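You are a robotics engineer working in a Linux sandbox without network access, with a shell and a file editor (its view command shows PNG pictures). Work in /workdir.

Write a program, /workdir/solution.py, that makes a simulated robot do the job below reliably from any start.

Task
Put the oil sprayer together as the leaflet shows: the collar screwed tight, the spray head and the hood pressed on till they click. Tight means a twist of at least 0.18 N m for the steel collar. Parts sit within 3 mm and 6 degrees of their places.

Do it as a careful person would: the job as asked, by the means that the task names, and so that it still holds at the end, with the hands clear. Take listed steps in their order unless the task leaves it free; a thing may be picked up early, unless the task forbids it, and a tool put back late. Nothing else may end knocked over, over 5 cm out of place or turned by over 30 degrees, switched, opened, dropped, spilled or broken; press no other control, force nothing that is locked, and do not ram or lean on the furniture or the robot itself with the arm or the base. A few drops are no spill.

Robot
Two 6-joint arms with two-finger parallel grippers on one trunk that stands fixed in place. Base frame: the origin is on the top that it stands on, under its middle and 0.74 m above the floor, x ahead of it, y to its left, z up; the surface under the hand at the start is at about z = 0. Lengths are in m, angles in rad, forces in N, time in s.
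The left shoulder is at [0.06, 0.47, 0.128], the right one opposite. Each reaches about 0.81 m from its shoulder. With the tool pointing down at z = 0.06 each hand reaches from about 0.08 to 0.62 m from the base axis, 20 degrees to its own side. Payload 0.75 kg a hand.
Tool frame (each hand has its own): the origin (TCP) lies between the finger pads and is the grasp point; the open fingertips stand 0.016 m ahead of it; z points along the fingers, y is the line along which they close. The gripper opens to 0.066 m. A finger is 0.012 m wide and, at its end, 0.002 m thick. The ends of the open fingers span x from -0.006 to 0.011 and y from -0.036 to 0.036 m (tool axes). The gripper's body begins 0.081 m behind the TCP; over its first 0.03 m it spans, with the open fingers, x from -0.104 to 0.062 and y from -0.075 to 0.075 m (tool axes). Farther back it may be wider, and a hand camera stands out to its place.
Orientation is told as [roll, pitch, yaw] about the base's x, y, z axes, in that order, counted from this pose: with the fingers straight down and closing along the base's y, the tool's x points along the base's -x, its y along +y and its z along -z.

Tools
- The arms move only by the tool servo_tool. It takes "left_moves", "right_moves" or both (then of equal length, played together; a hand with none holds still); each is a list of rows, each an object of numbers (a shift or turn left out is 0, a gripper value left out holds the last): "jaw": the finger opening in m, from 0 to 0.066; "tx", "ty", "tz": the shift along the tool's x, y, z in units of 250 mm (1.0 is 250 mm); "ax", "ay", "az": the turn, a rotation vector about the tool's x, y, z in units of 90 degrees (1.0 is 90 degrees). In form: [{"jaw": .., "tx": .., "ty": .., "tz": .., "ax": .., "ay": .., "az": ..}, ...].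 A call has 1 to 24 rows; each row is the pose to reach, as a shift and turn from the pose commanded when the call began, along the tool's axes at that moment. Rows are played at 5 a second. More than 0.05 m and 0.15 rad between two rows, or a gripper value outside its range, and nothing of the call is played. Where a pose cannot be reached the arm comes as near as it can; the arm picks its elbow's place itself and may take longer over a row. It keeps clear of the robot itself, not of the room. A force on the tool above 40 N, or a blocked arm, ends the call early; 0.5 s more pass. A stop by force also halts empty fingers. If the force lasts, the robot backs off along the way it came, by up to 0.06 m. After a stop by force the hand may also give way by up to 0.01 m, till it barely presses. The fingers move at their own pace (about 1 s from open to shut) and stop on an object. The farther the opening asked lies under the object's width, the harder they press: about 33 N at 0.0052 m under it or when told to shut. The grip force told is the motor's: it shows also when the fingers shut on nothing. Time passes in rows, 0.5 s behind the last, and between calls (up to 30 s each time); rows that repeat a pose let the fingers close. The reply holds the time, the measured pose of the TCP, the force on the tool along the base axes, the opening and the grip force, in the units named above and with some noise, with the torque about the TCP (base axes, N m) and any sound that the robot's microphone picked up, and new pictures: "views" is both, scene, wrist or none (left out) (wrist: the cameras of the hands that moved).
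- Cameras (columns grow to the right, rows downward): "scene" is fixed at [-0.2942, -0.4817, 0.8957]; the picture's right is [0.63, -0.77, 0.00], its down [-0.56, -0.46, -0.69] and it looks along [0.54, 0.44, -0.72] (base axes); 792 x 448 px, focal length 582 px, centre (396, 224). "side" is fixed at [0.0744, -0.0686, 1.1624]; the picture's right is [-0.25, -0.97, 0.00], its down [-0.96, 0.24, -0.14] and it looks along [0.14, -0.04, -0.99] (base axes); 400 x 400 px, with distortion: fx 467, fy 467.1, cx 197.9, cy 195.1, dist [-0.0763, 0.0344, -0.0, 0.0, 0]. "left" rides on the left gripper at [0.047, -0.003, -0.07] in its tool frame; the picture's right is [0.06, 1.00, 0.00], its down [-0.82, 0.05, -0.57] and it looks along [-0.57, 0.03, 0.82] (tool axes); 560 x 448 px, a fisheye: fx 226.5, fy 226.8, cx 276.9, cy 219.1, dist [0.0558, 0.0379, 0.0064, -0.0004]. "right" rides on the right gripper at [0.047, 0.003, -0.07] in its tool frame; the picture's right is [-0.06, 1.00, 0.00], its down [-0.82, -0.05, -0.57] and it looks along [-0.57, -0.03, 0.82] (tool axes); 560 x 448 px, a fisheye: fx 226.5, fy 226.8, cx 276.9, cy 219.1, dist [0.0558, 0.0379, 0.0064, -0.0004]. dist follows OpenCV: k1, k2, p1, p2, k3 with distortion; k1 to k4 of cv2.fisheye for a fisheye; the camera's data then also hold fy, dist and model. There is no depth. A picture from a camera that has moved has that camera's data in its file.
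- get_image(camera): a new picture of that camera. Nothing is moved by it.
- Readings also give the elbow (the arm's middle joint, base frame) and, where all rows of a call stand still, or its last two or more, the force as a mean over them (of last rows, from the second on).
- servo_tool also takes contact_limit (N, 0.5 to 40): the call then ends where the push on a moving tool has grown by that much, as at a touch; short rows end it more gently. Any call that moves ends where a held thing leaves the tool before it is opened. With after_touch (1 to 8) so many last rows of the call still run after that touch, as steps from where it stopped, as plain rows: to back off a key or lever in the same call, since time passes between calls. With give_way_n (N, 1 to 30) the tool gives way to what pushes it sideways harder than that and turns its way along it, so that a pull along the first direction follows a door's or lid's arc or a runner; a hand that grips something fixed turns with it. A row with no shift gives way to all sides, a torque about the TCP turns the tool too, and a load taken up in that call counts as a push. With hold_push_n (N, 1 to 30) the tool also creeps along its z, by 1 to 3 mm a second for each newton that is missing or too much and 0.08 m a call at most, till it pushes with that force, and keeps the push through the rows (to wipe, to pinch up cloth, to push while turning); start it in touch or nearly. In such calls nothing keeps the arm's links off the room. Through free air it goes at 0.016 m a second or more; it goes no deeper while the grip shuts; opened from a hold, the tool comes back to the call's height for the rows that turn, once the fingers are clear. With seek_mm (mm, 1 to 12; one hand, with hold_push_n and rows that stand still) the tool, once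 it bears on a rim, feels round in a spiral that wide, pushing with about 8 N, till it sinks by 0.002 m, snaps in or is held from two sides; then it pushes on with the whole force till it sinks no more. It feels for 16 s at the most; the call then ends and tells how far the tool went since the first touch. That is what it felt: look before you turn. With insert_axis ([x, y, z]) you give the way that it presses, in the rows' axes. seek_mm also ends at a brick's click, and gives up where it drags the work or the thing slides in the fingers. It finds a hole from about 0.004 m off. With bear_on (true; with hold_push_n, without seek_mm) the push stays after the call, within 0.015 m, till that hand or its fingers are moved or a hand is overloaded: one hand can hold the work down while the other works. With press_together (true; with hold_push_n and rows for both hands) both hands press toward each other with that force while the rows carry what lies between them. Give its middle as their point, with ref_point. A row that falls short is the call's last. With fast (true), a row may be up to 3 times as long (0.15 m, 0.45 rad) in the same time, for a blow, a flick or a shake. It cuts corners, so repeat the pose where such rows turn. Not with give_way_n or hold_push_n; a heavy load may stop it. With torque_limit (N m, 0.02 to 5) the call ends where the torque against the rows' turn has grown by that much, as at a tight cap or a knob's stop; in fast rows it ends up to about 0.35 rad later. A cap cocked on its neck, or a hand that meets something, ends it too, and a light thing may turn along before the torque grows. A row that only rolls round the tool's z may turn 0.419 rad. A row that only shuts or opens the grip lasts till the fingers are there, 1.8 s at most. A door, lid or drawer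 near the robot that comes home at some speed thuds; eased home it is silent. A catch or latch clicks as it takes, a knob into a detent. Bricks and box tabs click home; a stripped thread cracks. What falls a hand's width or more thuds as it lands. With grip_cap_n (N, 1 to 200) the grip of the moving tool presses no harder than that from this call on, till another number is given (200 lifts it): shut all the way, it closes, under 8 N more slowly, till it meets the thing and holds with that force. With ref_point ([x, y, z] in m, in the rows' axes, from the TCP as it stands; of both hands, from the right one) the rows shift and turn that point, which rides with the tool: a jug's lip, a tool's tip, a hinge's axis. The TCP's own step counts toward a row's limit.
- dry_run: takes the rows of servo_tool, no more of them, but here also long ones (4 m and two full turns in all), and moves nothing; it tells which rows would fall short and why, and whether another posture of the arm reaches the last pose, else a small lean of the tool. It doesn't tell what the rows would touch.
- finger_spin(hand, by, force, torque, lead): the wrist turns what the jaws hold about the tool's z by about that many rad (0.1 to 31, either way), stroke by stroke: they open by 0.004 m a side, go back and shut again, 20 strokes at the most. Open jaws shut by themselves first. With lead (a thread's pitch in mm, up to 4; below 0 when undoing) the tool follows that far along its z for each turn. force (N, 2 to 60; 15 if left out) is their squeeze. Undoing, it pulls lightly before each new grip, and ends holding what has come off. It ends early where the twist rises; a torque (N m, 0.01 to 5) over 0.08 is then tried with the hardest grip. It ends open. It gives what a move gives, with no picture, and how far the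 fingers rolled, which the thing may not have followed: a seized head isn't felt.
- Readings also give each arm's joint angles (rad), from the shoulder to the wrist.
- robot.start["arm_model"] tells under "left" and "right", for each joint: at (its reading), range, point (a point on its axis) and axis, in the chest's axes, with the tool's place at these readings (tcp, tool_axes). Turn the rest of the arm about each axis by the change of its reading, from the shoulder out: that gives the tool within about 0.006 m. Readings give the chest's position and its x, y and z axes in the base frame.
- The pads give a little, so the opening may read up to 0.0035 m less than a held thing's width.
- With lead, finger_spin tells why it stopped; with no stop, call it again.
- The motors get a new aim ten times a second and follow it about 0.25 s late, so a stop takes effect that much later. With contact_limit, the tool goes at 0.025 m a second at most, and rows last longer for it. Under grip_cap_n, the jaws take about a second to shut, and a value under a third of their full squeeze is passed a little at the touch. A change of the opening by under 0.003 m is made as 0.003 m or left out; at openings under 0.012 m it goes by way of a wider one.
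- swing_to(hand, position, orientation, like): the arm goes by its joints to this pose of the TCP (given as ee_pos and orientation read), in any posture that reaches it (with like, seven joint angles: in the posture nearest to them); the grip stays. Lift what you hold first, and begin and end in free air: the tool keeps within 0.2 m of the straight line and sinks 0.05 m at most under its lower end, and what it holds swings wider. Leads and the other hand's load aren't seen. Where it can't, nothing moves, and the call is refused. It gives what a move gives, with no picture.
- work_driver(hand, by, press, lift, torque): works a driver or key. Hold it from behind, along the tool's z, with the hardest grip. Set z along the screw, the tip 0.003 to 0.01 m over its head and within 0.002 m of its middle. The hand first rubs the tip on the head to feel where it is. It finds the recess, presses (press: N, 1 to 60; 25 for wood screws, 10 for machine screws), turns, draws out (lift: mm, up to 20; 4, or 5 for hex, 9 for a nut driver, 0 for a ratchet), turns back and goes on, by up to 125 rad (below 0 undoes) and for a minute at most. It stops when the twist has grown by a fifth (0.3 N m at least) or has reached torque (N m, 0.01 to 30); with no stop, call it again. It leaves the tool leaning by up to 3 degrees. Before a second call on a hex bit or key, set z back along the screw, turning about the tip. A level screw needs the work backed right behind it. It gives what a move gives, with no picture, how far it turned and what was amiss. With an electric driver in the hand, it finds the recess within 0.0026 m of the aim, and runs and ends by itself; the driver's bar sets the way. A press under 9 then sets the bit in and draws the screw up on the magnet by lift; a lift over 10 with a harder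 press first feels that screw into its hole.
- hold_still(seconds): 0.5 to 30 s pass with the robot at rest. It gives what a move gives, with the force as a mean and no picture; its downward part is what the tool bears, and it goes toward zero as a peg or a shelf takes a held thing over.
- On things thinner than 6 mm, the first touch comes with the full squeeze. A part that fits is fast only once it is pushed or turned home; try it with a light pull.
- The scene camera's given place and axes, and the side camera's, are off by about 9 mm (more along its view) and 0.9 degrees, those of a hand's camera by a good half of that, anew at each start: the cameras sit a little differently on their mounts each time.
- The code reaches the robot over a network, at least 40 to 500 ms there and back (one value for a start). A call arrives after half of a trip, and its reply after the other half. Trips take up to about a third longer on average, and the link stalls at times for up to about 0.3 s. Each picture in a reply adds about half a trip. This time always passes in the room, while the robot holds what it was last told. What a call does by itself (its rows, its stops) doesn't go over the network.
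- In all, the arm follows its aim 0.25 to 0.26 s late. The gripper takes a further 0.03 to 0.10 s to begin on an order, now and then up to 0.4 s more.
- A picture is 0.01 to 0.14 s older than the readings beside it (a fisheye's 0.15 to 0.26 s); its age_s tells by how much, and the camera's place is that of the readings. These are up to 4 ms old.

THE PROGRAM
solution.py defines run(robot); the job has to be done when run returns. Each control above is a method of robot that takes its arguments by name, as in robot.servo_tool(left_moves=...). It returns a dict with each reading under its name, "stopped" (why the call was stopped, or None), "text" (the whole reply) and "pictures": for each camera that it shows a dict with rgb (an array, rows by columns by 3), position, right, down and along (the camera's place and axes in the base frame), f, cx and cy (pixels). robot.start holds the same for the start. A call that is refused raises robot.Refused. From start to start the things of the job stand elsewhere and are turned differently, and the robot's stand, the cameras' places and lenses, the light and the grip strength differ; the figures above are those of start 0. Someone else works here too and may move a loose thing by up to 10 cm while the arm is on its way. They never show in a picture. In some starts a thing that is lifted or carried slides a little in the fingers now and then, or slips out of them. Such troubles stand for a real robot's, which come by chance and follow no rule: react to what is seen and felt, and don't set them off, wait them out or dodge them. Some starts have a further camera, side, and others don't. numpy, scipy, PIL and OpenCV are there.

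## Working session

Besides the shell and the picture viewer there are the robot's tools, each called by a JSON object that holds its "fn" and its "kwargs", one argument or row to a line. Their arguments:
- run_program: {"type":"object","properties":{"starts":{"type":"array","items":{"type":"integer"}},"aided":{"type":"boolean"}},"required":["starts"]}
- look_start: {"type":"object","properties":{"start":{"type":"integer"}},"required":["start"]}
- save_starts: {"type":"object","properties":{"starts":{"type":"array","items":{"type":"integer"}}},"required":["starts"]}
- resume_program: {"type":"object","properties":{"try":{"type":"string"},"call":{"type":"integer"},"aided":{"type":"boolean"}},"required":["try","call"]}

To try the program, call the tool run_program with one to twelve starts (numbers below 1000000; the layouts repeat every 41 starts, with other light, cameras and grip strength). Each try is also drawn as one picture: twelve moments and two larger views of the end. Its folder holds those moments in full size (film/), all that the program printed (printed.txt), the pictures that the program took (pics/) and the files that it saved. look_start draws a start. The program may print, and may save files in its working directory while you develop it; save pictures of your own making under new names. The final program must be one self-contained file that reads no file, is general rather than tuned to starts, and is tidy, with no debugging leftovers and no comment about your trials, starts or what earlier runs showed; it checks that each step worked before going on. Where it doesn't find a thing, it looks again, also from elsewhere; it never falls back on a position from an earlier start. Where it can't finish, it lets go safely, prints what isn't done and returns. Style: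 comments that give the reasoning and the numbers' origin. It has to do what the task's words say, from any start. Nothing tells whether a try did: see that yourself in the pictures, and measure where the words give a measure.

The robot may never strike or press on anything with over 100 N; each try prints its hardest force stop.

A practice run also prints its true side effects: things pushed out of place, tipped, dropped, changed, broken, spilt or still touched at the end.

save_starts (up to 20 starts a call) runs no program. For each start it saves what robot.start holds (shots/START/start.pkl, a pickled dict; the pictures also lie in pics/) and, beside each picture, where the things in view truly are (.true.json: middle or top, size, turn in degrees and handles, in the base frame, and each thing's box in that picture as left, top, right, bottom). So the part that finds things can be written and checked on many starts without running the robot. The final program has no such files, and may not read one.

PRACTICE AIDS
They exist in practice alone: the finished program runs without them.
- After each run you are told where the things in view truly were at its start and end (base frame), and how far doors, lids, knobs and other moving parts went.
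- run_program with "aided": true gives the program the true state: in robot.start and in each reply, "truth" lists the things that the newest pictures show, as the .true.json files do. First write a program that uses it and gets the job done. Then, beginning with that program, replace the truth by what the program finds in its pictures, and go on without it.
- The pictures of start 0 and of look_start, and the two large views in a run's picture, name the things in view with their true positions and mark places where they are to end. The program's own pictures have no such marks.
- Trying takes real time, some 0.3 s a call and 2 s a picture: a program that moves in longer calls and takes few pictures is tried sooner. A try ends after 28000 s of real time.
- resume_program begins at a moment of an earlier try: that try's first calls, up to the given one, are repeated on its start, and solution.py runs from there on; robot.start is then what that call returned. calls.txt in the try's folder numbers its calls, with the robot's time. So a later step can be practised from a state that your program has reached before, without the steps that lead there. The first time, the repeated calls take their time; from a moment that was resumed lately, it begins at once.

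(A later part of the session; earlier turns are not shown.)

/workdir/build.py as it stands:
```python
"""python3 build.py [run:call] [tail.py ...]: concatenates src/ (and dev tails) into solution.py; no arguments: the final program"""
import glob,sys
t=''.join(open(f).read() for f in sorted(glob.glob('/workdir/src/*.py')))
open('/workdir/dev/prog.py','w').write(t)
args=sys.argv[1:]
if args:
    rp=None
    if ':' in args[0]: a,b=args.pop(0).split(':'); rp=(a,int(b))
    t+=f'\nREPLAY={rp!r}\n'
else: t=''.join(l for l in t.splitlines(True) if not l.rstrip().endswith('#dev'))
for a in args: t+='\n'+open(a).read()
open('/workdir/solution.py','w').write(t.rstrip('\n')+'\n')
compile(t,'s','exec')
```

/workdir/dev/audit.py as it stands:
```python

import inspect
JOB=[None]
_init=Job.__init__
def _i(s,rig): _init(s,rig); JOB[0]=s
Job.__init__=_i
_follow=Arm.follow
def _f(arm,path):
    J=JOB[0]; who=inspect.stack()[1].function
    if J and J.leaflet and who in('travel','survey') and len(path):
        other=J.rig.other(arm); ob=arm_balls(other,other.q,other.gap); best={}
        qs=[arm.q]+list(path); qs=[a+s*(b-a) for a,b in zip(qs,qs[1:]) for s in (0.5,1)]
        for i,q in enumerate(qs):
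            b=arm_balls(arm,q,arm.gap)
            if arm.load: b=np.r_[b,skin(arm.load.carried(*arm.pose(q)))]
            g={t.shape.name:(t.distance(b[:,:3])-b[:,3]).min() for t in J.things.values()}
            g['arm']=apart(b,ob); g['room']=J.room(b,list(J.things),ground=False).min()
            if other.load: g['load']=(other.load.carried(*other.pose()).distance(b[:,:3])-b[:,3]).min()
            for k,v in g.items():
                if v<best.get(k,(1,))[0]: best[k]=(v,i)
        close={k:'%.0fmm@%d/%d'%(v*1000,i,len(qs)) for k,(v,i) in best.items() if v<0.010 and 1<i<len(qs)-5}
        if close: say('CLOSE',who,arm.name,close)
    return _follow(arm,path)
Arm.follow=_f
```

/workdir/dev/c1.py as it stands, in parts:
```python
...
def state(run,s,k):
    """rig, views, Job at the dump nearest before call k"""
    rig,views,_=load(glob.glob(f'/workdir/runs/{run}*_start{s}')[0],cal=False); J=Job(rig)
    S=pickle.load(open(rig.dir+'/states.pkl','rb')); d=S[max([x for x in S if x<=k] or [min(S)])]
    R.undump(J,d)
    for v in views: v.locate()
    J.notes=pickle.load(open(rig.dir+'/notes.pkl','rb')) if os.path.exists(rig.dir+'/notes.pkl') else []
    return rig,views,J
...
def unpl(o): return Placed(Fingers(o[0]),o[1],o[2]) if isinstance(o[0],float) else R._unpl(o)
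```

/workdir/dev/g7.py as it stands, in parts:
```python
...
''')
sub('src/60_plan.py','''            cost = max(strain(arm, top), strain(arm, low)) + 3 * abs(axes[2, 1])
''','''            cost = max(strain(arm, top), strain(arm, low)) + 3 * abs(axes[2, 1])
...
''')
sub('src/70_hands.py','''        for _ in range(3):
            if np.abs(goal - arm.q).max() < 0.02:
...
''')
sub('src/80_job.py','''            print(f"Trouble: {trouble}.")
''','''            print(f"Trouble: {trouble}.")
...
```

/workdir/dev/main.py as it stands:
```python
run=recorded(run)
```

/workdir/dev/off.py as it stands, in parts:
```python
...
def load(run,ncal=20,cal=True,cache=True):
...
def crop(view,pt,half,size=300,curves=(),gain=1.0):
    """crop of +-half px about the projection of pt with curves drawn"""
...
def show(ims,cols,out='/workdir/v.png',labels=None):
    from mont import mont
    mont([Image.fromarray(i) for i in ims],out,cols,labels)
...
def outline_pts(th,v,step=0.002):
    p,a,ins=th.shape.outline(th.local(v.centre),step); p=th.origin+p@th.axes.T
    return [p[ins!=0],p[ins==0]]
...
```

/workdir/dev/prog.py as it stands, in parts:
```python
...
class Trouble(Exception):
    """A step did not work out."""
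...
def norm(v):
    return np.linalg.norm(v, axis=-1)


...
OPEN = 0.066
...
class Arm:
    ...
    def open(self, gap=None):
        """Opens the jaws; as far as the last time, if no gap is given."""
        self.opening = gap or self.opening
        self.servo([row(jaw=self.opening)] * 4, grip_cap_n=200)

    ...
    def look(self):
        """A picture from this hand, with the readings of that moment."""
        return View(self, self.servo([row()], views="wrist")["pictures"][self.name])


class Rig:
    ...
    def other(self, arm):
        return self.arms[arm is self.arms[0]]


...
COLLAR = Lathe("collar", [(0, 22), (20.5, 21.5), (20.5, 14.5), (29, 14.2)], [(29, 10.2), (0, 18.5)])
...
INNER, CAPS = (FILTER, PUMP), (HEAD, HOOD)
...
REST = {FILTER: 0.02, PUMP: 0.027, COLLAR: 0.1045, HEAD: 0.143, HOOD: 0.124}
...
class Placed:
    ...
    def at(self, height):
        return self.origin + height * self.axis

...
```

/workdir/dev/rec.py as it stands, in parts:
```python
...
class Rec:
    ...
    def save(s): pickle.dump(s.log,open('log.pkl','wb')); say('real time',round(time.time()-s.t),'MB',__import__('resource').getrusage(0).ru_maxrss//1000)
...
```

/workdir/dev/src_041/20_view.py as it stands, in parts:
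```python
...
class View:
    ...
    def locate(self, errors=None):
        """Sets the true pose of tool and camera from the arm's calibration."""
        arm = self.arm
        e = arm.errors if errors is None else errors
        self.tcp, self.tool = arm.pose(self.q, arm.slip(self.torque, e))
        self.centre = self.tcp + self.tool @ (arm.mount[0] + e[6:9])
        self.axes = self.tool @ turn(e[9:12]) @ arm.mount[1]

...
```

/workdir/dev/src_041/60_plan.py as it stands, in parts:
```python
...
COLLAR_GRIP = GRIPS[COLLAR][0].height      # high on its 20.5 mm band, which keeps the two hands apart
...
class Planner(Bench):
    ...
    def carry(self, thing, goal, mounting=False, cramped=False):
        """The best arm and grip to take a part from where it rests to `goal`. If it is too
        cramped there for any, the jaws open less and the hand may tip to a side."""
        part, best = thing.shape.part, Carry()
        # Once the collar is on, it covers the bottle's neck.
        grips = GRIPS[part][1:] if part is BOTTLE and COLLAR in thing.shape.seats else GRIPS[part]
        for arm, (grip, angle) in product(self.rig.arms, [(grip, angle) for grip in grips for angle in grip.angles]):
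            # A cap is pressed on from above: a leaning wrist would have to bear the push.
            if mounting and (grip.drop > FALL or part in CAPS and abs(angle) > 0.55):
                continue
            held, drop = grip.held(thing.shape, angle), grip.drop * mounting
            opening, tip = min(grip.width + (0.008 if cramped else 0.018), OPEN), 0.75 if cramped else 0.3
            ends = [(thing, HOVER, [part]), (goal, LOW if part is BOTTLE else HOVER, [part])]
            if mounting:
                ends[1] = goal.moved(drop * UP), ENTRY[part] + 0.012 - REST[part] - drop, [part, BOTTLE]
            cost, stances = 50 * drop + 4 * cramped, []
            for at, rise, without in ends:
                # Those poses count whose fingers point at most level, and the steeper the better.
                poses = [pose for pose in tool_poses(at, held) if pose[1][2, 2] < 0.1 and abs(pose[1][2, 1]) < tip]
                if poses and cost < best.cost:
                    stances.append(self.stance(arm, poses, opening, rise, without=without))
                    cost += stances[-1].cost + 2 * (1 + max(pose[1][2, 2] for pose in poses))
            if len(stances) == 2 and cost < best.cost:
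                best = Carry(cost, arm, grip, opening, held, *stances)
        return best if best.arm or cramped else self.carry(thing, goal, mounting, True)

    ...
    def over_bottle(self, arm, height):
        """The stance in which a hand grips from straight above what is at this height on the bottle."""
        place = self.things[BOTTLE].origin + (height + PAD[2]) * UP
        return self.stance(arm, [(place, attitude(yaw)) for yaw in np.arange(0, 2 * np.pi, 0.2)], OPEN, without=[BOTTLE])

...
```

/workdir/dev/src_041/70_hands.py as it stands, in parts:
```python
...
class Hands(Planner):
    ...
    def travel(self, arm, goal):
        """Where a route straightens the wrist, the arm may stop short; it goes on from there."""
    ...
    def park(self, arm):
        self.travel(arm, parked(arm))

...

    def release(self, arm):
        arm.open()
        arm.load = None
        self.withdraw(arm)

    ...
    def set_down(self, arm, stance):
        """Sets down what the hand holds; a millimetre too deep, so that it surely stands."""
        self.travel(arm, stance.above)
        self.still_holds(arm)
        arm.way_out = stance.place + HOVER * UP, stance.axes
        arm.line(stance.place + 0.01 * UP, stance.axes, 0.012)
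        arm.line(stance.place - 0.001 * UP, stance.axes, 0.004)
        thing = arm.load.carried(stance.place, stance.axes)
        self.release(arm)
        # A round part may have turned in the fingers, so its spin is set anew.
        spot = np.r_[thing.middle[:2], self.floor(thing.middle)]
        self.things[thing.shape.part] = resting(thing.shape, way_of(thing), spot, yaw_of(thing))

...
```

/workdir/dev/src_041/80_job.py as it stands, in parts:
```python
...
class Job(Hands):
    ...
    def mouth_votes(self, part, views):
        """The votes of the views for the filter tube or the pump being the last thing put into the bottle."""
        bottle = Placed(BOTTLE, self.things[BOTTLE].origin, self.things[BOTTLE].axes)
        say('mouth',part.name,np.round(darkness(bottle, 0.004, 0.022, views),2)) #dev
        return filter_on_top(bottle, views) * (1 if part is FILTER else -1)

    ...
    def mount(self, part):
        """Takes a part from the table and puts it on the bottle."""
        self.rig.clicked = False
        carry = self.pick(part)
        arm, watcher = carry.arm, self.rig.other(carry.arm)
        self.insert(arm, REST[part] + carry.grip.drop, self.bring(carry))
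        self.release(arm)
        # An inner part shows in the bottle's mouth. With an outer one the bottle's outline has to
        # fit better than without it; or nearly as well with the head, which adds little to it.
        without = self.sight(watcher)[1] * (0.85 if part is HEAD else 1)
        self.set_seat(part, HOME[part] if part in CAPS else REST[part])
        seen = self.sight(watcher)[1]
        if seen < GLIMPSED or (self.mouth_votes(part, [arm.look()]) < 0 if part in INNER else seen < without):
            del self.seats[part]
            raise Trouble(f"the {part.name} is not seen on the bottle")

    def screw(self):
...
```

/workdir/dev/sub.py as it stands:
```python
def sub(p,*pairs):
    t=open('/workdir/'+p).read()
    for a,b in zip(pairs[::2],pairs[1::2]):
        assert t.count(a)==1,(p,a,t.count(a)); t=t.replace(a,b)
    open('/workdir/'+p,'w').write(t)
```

View /workdir/v.png

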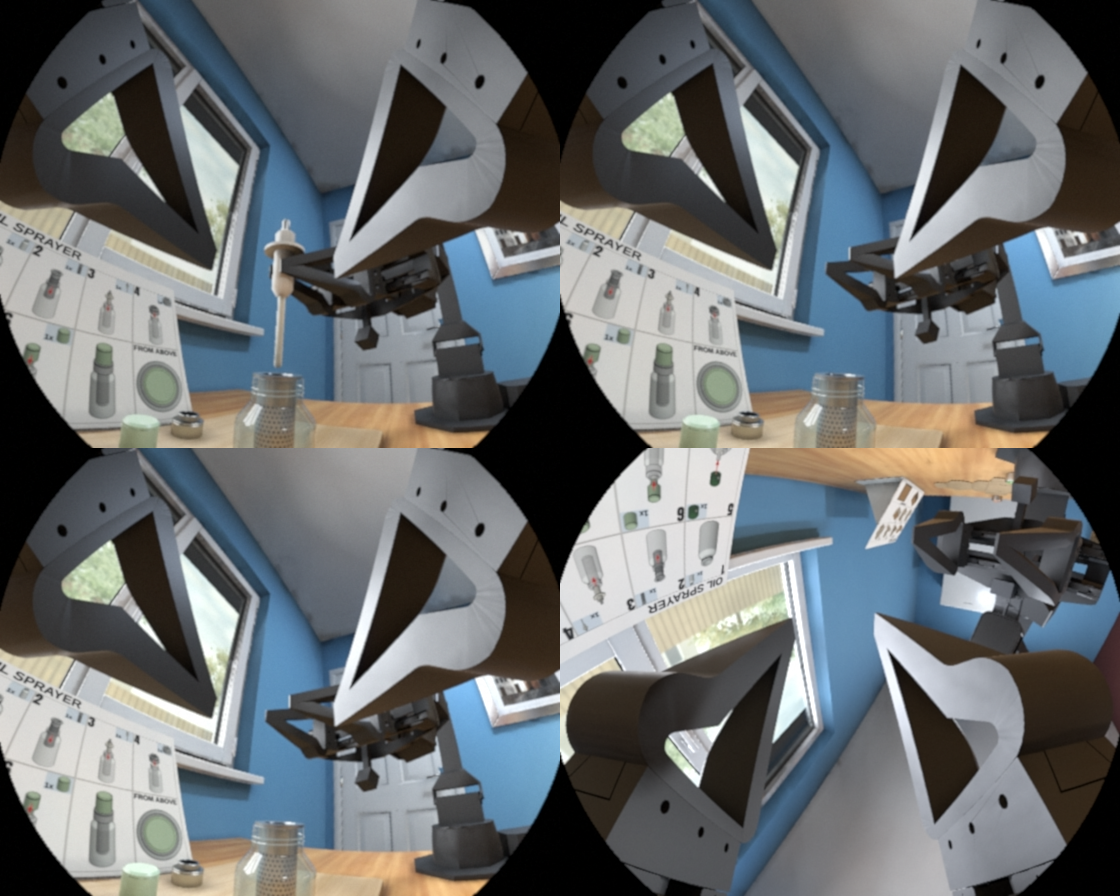

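```bash
cd /workdir/dev; python3 - <<'E'
from sub import sub
sub('src/60_plan.py','''            opening, tip = min(grip.width + (0.008 if cramped else 0.018), OPEN), 0.75 if cramped else 0.3
''','''            # Fingers that grip under a flange have to get past it.
            width = max(grip.width, 2 * part.profile[part.profile[:, 0] > grip.height, 1].max())
            opening, tip = min(width + (0.008 if cramped else 0.018), OPEN), 0.75 if cramped else 0.3
''')
sub('src/70_hands.py','''    def release(self, arm):
        arm.open()
''','''    def release(self, arm, gap=None):
        arm.open(gap)
''')
sub('src/80_job.py','''        self.release(arm)
        # An inner part shows in the bottle's mouth.''','''        # Wide open, the fingers cannot take a flange up with them.
        self.release(arm, OPEN)
        # An inner part shows in the bottle's mouth.''',
'''(self.mouth_votes(part, [arm.look()]) < 0 if part in INNER else seen < without):
            del self.seats[part]
            raise Trouble(f"the {part.name} is not seen on the bottle")
''','''(self.look_in(arm, part) <= 0 if part in INNER else seen < without):
            del self.seats[part]
            raise Trouble(f"the {part.name} is not seen on the bottle")

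    def look_in(self, arm, part):
        """The vote for an inner part being in the bottle. A hand that leans does not see into
        the mouth; then one goes straight over it, as it will for turning the collar."""
        vote = self.mouth_votes(part, [arm.look()])
        if vote:
            return vote
        stances = {hand: self.over_bottle(hand, REST[COLLAR] + COLLAR_GRIP) for hand in self.rig.arms}
        arm = min(stances, key=lambda hand: stances[hand].cost + (hand is not arm))
        if stances[arm].cost == np.inf:
            return 0
        self.park(self.rig.other(arm))
        self.travel(arm, stances[arm].above)
        return self.mouth_votes(part, [arm.look()])
''')
E
cd ..; python3 build.py; cat src/20_view.py src/35_fit.py; cd dev; cat > k3.py <<'E'
from c1 import *
ims=[];lab=[]
for a in sys.argv[1:]:
    run,s,ks=a.split(':'); rig,views,J=state(run,s,999)
    for k in map(int,ks.split(',')):
        for kk,tag,name,seen,was,others,n in J.notes:
            if kk==k and tag=='sight':
                th=unpl(seen); v=[v for v in views if v.k==k][0]; v.locate(); v.free
                c=th.at(0.1)
                for cur in ([],[np.concatenate(outline_pts(th,v,0.003)),np.concatenate(outline_pts(unpl(was),v,0.006))]):
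                    ims.append(crop(v,c,227*0.06/norm(v.centre-c),390,cur,1.1)[::-1,::-1].copy()); lab.append(f'{s} {k} {th.quality:.2f}')
show(ims,4,labels=lab)
E
python3 k3.py 041:181:160 042:188:253,165,173 041:183:174,180
```

```text
# ---------------------------------------------------------------- the hand cameras

# A finger's cross sections, measured with the other hand's camera: z, from x, to x, and
# from and to y outward of the pad (tool axes, m).
FINGER = [(0.016, -0.001, 0.0086, (0.0, 0.0012)), (0.0, -0.007, 0.0117, (0.0015, 0.0083)),
          (-0.035, -0.0202, 0.0185, (0.0049, 0.0239)), (-0.042, -0.023, 0.028, (0.005, 0.026)),
          (-0.056, -0.022, 0.025, (0.005, 0.027)), (-0.075, -0.02, 0.02, (0.004, 0.027))]
FINGER_CORNERS = np.array([[(x, y, z) for x in xs for y in ys] for z, *xs, ys in FINGER])
LENS_CIRCLE = 265      # pixels; the picture is black from 282 on
SLOPE_UNIT = np.float32(0.00005)


class View:
    """A hand camera's picture, with the arm's readings at that moment."""

    def __init__(self, arm, picture):
        self.arm, self.rgb, self.gap, self.q = arm, picture["rgb"], arm.gap, arm.q
        self.focal = np.array([picture["f"], picture.get("fy", picture["f"])])
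        self.middle = np.array([picture["cx"], picture["cy"]])
        self.dist = picture["dist"]
        self.torque = arm.weight_torque(self.q)
        place, axes = arm.as_read
        given = np.array([picture["right"], picture["down"], picture["along"]]).T
        self.given_mount = axes.T @ (picture["position"] - place), axes.T @ given
        if arm.mount is not None:
            self.locate()

    def locate(self, errors=None):
        """Sets the true pose of tool and camera from the arm's calibration."""
        arm = self.arm
        e = arm.errors if errors is None else errors
        self.tcp, self.tool = arm.pose(self.q, arm.slip(self.torque, e))
        self.centre = self.tcp + self.tool @ (arm.mount[0] + e[6:9])
        self.axes = self.tool @ turn(e[9:12]) @ arm.mount[1]

    def bend(self, angle):
        """The fisheye's radius in focal lengths for a ray this far off its axis."""
        k, a2 = self.dist, angle * angle
        return angle * (1 + a2 * (k[0] + a2 * (k[1] + a2 * (k[2] + a2 * k[3]))))

    def project(self, points):
        local = (points - self.centre) @ self.axes
        out = np.hypot(local[..., 0], local[..., 1]) + 1e-12
        scale = self.bend(np.minimum(np.arctan2(out, local[..., 2]), 1.6)) / out
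        return self.middle + self.focal * local[..., :2] * scale[..., None]

    @cached_property
    def slopes(self):
        """The slopes of the colours' logarithms, per pixel along rows and columns. They are
        kept as whole numbers of SLOPE_UNIT, which takes half the memory."""
        image = np.log(cv2.GaussianBlur(self.rgb.astype(np.float32), (0, 0), 0.6) + 30) / SLOPE_UNIT
        return np.int16(cv2.Scharr(image, -1, 1, 0) / 32), np.int16(cv2.Scharr(image, -1, 0, 1) / 32)

    @cached_property
    def free(self):
        """Mask of the pixels that are inside the lens's circle and not hidden by a finger."""
        rows, columns = np.indices(self.rgb.shape[:2])
        mask = (np.hypot(columns - self.middle[0], rows - self.middle[1]) < LENS_CIRCLE).astype(np.uint8)
        for side in (1, -1):
            corners = (FINGER_CORNERS + [0, self.gap / 2, 0]) * [1, side, 1]
            for near, far in zip(corners, corners[1:]):
                pixels = self.project(self.tcp + np.linspace(near, far, 4).reshape(-1, 3) @ self.tool.T)
                cv2.fillConvexPoly(mask, cv2.convexHull(np.int32(pixels)), 0)
        return cv2.erode(mask, np.ones((7, 7), np.uint8), borderValue=0).astype(np.float32)

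    def rays(self, pixels):
        """Unit rays in the camera's own axes."""
        flat = (pixels - self.middle) / self.focal
        angles = np.linspace(0, 1.6, 400)
        angle = np.interp(norm(flat), self.bend(angles), angles)[..., None]
        return np.concatenate([unit(flat) * np.sin(angle), np.cos(angle)], -1)


# The spread to expect of Arm.errors: joints 2 to 3 degrees, the camera's mount 4 mm and
# half a degree (the maker's figures), and a give of a few mrad per N m.
ERROR_SPREAD = np.array([0.04] * 6 + [0.004] * 3 + [0.007] * 3 + [0.001, 0.002, 0.004])


def matches(views):
    """SIFT matches between all pairs of views: view numbers, rays and a weight."""
    sift = cv2.SIFT_create(1500, contrastThreshold=0.01, enable_precise_upscale=True)
    found = []
    for view in views:
        grey = cv2.cvtColor(view.rgb, cv2.COLOR_RGB2GRAY)
        points, codes = sift.detectAndCompute(grey, (cv2.blur(grey, (9, 9)) > 60).astype(np.uint8))
        pixels = np.array([p.pt for p in points])
        found.append((pixels, view.rays(pixels), np.sqrt(codes / codes.sum(1, keepdims=True)),
                      np.array([p.size for p in points])))
    pairs = []
    for i, (pixels, rays, codes, sizes) in enumerate(found):
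        for j, (pixels_j, rays_j, codes_j, sizes_j) in enumerate(found[:i]):
            if norm(views[i].tcp - views[j].tcp) + norm(views[i].centre - views[j].centre) < 0.04:
                continue
            alike = codes @ codes_j.T
            each, best = np.arange(len(codes)), alike.argmax(1)
            top, mutual = alike[each, best], alike.argmax(0)[best] == each
            alike[each, best] = 0
            # Lowe's ratio test; what stays put in the picture is a finger.
            good = mutual & (1 - top < 0.5 * (1 - alike.max(1))) & (norm(pixels - pixels_j[best]) > 12)
            weight = 1 / np.sqrt(1 + (sizes ** 2 + sizes_j[best] ** 2) / 64)
            pairs.append((np.full(good.sum(), i), np.full(good.sum(), j), rays[good], rays_j[best[good]], weight[good]))
    return [np.concatenate(column) for column in zip(*pairs)]


def calibrate(arms, views):
    """Finds both arms' errors: those with which matched rays meet. Returns the matched points."""
    for arm in arms:
        shifts, turns = zip(*[view.given_mount for view in views if view.arm is arm])
        arm.mount = np.mean(shifts, 0), Rotation.from_matrix(turns).mean().as_matrix()
    for view in views:
        view.locate()
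    first, second, rays_1, rays_2, weight = matches(views)

    def lines(x):
        for view in views:
            view.locate(x.reshape(2, -1)[arms.index(view.arm)] * ERROR_SPREAD)
        centres, axes = np.array([v.centre for v in views]), np.array([v.axes for v in views])
        return (centres[first], np.einsum("nij,nj->ni", axes[first], rays_1),
                centres[second], np.einsum("nij,nj->ni", axes[second], rays_2))

    def misses(x):
        """By how many pixels each pair of rays fails to meet."""
        c1, r1, c2, r2 = lines(x)
        n1, n2 = cross(c1 - c2, r1), cross(c1 - c2, r2)
        return views[0].focal[0] * weight * dot(n1, r2) / np.sqrt(dot(n1, n1) + dot(n2, n2) + 1e-6)

    x = np.zeros(2 * len(ERROR_SPREAD))
    for scale in (24, 16, 8, 4, 2, 1, 1):      # pixels: 6 degrees are 24
        miss = misses(x)
        slope = np.array([(misses(x + 1e-3 * e) - miss) / 1e-3 for e in np.eye(len(x))])
        step = np.zeros(len(x))
        for _ in range(8):
            trust = 1 / (1 + ((miss + step @ slope) / scale) ** 2) ** 2 / scale ** 2
            step = -np.linalg.solve((slope * trust) @ slope.T + np.eye(len(x)), (slope * trust) @ miss + x)
        x = x + step
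    for arm, errors in zip(arms, x.reshape(2, -1)):
        arm.errors = errors * ERROR_SPREAD
    good = np.abs(misses(x)) < 1.5
    c1, r1, c2, r2 = (part[good] for part in lines(x))
    across = cross(r1, r2)
    depth = dot(cross(c2 - c1, r2), across) / dot(across, across)
    return (c1 + depth[:, None] * r1)[(depth > 0.05) & (norm(across) > 0.15)]


# ---------------------------------------------------------------- fitting shapes to pictures

def sample(image, pixels):
    pixels = pixels.astype(np.float32)
    return cv2.remap(image, pixels[..., 0], pixels[..., 1], cv2.INTER_LINEAR)


def evidence(thing, view, reach, others, green):
    """Looks across each edge of a thing, `reach` pixels to either side, in half pixels.
    Returns the edges' points, how a shift of each moves it across in the picture (pixels
    per m), and the evidence for an edge at each offset: about 1 at a clear one, 0 on average."""
    eye = thing.local(view.centre)
    distance = norm(view.centre - thing.middle)
    points, along, inside = thing.shape.outline(eye, max(3 * distance / view.focal[0], 0.001))
    points, along = thing.origin + points @ thing.axes.T, along @ thing.axes.T
    pixels = view.project(points)
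    seen = sample(view.free, pixels[None])[0] > 0.99
    for other in others:
        seen &= ~other.shape.meets(other.local(view.centre), other.local(points))
    if seen.sum() < 4:
        return None
    points, along, inside, pixels = points[seen], along[seen], inside[seen], pixels[seen]
    jacobian = (view.project(points[:, None] + 1e-5 * np.eye(3)) - pixels[:, None]) / 1e-5
    tangent = unit(np.einsum("ni,nij->nj", along, jacobian))
    normal = tangent[:, ::-1] * [1, -1]
    across = np.einsum("nij,nj->ni", jacobian, normal)
    inside = inside * np.sign(dot(across, cross(along, points - view.centre)))
    line = pixels[:, None] + np.arange(-2 * reach, 2 * reach + 1)[:, None] / 2 * normal[:, None]
    du, dv = (SLOPE_UNIT * sample(slope, line) for slope in view.slopes)
    step = du * normal[:, None, :1] + dv * normal[:, None, 1:]
    slant = du * tangent[:, None, :1] + dv * tangent[:, None, 1:]

    def peaks(value, rest):
        """Scaled by the greatest within 2 pixels, so that faint edges count like strong ones."""
        return value / (cv2.dilate(np.abs(value), np.ones((1, 9), np.uint8)) + rest)

    # The floors are the slopes that grain of wood and of the picture reach.
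    found = peaks(dot(step, step), 4 * dot(slant, slant) + 0.02 ** 2)
    # All parts are bluer than wood, which tells their silhouettes from their shadows' edges.
    before_wood = unit(points - view.centre)[:, 2] < -0.4
    found += 0.5 * (inside * before_wood)[:, None] * peaks(step[..., 2] - step[..., 0], 0.015)
    # Green is the surer sign where there is some. The weights keep the evidence's scale.
    if green:
        found = found / 3 + inside[:, None] * peaks(step @ [-0.5, 1, -0.5], 0.02) / 2
    free = sample(view.free, line)
    found = free * (found - (found * free).sum(1, keepdims=True) / free.sum(1, keepdims=True))
    return points, across, found


def fit(thing, views, spread, pivot, others=(), green=False):
    """Moves a thing so that its edges meet those in the views. Each row of `spread` is a
    way in which it may be off, at one standard deviation: a shift, then a turn about the
    pivot. `others` may hide it; `green`: it is greener than all round it. The result's
    quality is the mean evidence along its edges."""
    random = np.random.default_rng(0)
    start, x, width = thing, np.zeros(len(spread)), 1.5
    for _ in range(2):
        slopes, tables = [], []
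        scale = max(view.focal[0] / norm(view.centre - pivot) for view in views)
        size = norm(spread[:, :3]) + norm(spread[:, 3:]) * norm(thing.origin - pivot)
        reach = int(np.clip(2 * width * scale * size.max(), 7, 40))
        for view in views:
            seen = evidence(thing, view, reach, others, green)
            if seen:
                points, across, found = seen
                slopes.append(np.c_[across, cross(points - pivot, across)] @ spread.T)
                tables.append(found)
        if not tables:
            return Placed(thing.shape, thing.origin, thing.axes, 0.0)
        slopes, table = 2 * np.concatenate(slopes), np.concatenate(tables).astype(np.float32)
        rows = np.arange(len(table), dtype=np.float32)[:, None]

        def gain(tries, table):
            columns = (slopes @ (tries - x).T + 2 * reach).astype(np.float32)
            return cv2.remap(table, columns, rows + 0 * columns, cv2.INTER_LINEAR).mean(0)

        # The cross-entropy method: the best tries of each batch shape the next one, and
        # the evidence is blurred as much as the tries lie apart.
        best, root = x, width * np.eye(len(x))
        for count in (600, 300, 150, 100, 100, 100):
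            tries = best + np.r_[np.zeros((1, len(x))), random.normal(size=(count, len(x)))] @ root.T
            apart = np.sqrt(((slopes @ root) ** 2).sum(1).mean()) * count ** (-1 / len(x))
            gains = gain(tries, cv2.GaussianBlur(table, (0, 1), np.hypot(1, apart)))
            order = np.argsort(0.004 * dot(tries, tries) - gains)
            best, elite = tries[order[:3]].mean(0), tries[order[:12]] - tries[order[0]]
            root = np.linalg.cholesky(0.8 * elite.T @ elite / 12 + 0.05 * root @ root.T)
        quality = gain(best[None], cv2.GaussianBlur(table, (0, 1), 1))[0] * len(table) / (len(table) + 15)
        x, width = best, 0.3 * width
        thing = start.swung(x @ spread[:, 3:], pivot).moved(x @ spread[:, :3])
    return Placed(thing.shape, thing.origin, thing.axes, quality)


def freedom(shifts=(), turns=()):
    """A spread for fit() from shifts and turns, each a vector as long as its deviation."""
    return np.array([np.r_[s, 0, 0, 0] for s in shifts] + [np.r_[0, 0, 0, t] for t in turns])
```

View /workdir/v.png

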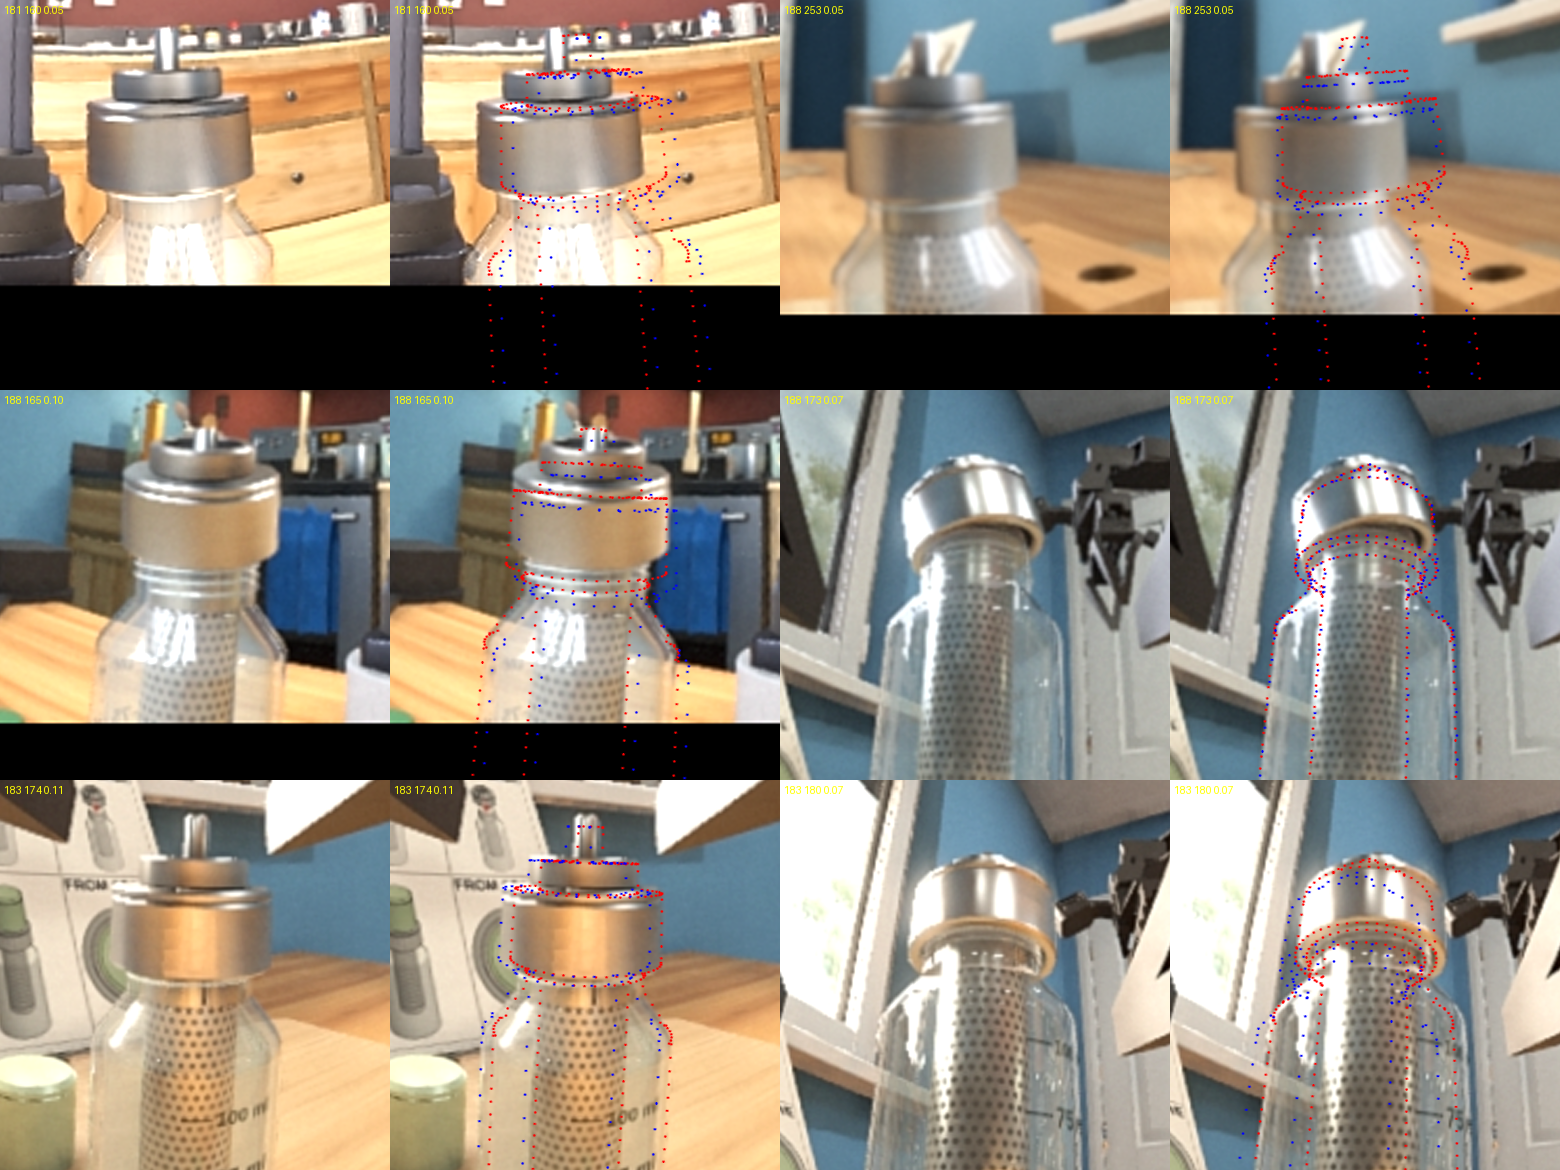

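```bash
cd /workdir/dev; python3 - <<'E'
import pickle,numpy as np
from PIL import Image
ims=[]
for d,a,b in (('041_start181',151,159),('042_start188',242,252)):
    log=pickle.load(open(f'../runs/{d}/log.pkl','rb')); S=pickle.load(open(f'../runs/{d}/states.pkl','rb'))
    print({k:s['things']['bottle'][1].round(4) for k,s in S.items() if 'bottle' in s['things']})
    for k in range(a-3,b+1):
        n,kw,r=log[k]
        print(k,r['time_s'],[x[0] for x in kw if 'moves' in x],r['left_ee_pos'],r['left_orientation'],r['left_force'],r['left_finger_gap'],r['right_ee_pos'],r.get('heard'))
        for c,p in r.get('pictures',{}).items():
            if k in(a,b): ims.append(Image.fromarray(p['rgb'][::-1,::-1]))
W=Image.new('RGB',(1120,896))
for i,a in enumerate(ims): W.paste(a,((i%2)*560,(i//2)*448))
W.save('../v.png')
E
```

```text
{48: array([ 0.2207, -0.1496,  0.0118]), 63: array([0.159 , 0.0504, 0.012 ]), 95: array([0.159 , 0.0504, 0.012 ]), 132: array([0.159 , 0.0504, 0.012 ]), 160: array([0.159 , 0.0504, 0.012 ]), 205: array([0.1569, 0.041 , 0.012 ]), 250: array([0.1562, 0.0415, 0.012 ]), 254: array([0.1562, 0.0415, 0.012 ]), 295: array([0.1576, 0.0417, 0.0131]), 319: array([0.1576, 0.0417, 0.012 ]), 349: array([0.1576, 0.0417, 0.012 ])}
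148 344.9 ['r'] [0.1616, 0.0517, 0.1896] [0.004, -0.019, -0.326] [0.3, -2.7, 0.4] 0.0426 [0.2473, 0.0258, 0.1827] None
149 346.6 ['l'] [0.1629, 0.0504, 0.1828] [0.004, -0.044, -0.33] [2.3, -6.3, 1.1] 0.0426 [0.2473, 0.0259, 0.183] None
150 347.9 ['l'] [0.1619, 0.051, 0.1809] [0.003, -0.04, -0.33] [-0.4, 2.3, -4.4] 0.0426 [0.2471, 0.0258, 0.1834] None
151 348.7 ['r'] [0.1618, 0.051, 0.181] [0.003, -0.04, -0.33] [-0.2, 2.1, -4.0] 0.0426 [0.2471, 0.0259, 0.1835] None
152 350.6 ['l'] [0.1629, 0.0496, 0.1714] [0.0, -0.045, -0.332] [1.8, -8.1, 4.0] 0.0426 [0.2471, 0.0259, 0.1838] None
153 352.7 ['l'] [0.1606, 0.0516, 0.1555] [0.002, -0.044, -0.332] [-1.2, 3.7, -4.2] 0.0426 [0.2468, 0.026, 0.1837] None
154 353.9 ['l'] [0.1619, 0.0509, 0.1542] [0.005, -0.049, -0.332] [0.9, -9.8, 3.3] 0.0426 [0.2468, 0.026, 0.1838] None
155 355.8 ['l'] [0.162, 0.0512, 0.1434] [0.002, -0.042, -0.333] [-0.4, 3.2, -3.2] 0.0426 [0.2468, 0.0261, 0.184] None
156 357.2 ['l'] [0.1633, 0.0506, 0.1392] [0.002, -0.047, -0.335] [2.2, -6.9, 2.0] 0.0426 [0.2468, 0.0261, 0.1841] None
157 358.9 ['l'] [0.1627, 0.0507, 0.1393] [0.0, -0.043, -0.333] [0.2, -5.7, 1.4] 0.0615 [0.2468, 0.0261, 0.1842] None
158 360.9 ['l'] [0.1631, 0.0526, 0.1899] [0.003, -0.047, -0.325] [0.6, 0.0, -0.3] 0.0615 [0.247, 0.026, 0.1846] None
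159 361.8 ['r'] [0.1631, 0.0526, 0.19] [0.003, -0.047, -0.325] [0.4, -0.9, 0.1] 0.0615 [0.247, 0.026, 0.1846] None
{48: array([ 0.2705, -0.1372,  0.013 ]), 62: array([ 0.2112, -0.0081,  0.012 ]), 94: array([ 0.2112, -0.0081,  0.012 ]), 129: array([ 0.2112, -0.0081,  0.012 ]), 165: array([ 0.2112, -0.0081,  0.012 ]), 173: array([ 0.2112, -0.0081,  0.012 ]), 217: array([ 0.2133, -0.0088,  0.0101]), 253: array([ 0.2133, -0.0088,  0.012 ]), 297: array([ 0.2013, -0.0143,  0.012 ]), 350: array([ 0.2028, -0.0149,  0.012 ]), 376: array([ 0.2028, -0.0149,  0.012 ]), 417: array([ 0.2028, -0.0149,  0.012 ])}
239 578.6 ['r'] [0.2148, -0.0103, 0.1894] [-0.005, 0.004, -1.281] [0.8, -2.2, -0.5] 0.0426 [0.1746, -0.0944, 0.1858] None
240 580.4 ['l'] [0.2145, -0.0133, 0.1847] [-0.002, 0.005, -1.274] [1.7, -4.4, 1.7] 0.0426 [0.1746, -0.0942, 0.1861] None
241 581.7 ['l'] [0.2135, -0.013, 0.1844] [-0.005, 0.011, -1.274] [-4.7, 12.6, -8.5] 0.0426 [0.1746, -0.0942, 0.1864] None
242 582.6 ['r'] [0.2135, -0.013, 0.1846] [-0.007, 0.011, -1.274] [-3.4, 12.6, -8.1] 0.0426 [0.1746, -0.0942, 0.1865] None
243 584.1 ['l'] [0.213, -0.0142, 0.1831] [-0.011, 0.009, -1.274] [0.2, 1.4, -3.6] 0.0426 [0.1746, -0.0941, 0.1866] None
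244 586.0 ['l'] [0.2126, -0.0137, 0.1668] [-0.011, 0.017, -1.274] [7.4, -20.6, 5.2] 0.0426 [0.1747, -0.094, 0.1867] None
245 587.7 ['l'] [0.2134, -0.0132, 0.1585] [-0.007, 0.009, -1.274] [4.6, -14.2, 2.5] 0.0426 [0.1747, -0.0939, 0.1869] None
246 589.0 ['l'] [0.2128, -0.0127, 0.1547] [-0.007, 0.01, -1.274] [0.6, -1.7, -2.2] 0.0426 [0.1747, -0.0939, 0.1869] None
247 590.3 ['l'] [0.2123, -0.0132, 0.1565] [-0.012, 0.009, -1.274] [0.5, -2.6, -1.7] 0.0426 [0.1748, -0.0937, 0.1869] None
248 592.2 ['l'] [0.2128, -0.0137, 0.1475] [-0.009, 0.007, -1.274] [-4.0, 12.4, -7.2] 0.0426 [0.1748, -0.0937, 0.1869] None
249 593.9 ['l'] [0.2134, -0.0143, 0.141] [-0.007, 0.002, -1.274] [-0.4, -1.1, -1.6] 0.0423 [0.1748, -0.0936, 0.187] None
250 595.6 ['l'] [0.2132, -0.0141, 0.141] [-0.009, 0.004, -1.272] [-0.1, -1.2, -1.5] 0.0623 [0.1748, -0.0936, 0.187] None
251 597.7 ['l'] [0.2134, -0.0116, 0.1965] [-0.002, 0.0, -1.283] [-5.6, 19.1, -9.7] 0.0623 [0.1748, -0.0936, 0.1871] None
252 598.6 ['r'] [0.2134, -0.0117, 0.1973] [-0.002, -0.002, -1.283] [-5.2, 19.5, -7.9] 0.0623 [0.1748, -0.0936, 0.1871] None
```

View /workdir/v.png

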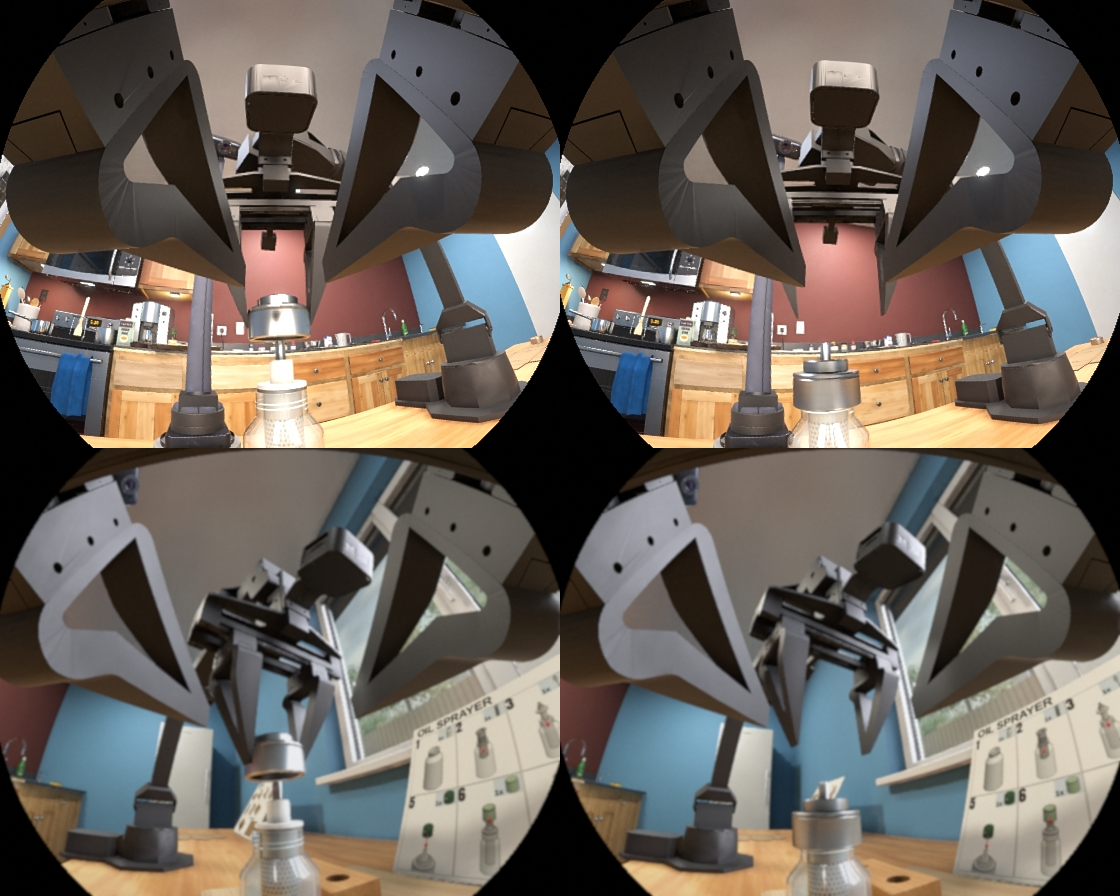

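```bash
cd /workdir; rm -rf dev/src_043; cp -r src dev/src_043; python3 build.py dev/rec.py dev/audit.py dev/main.py
```

```text
(no output)
```

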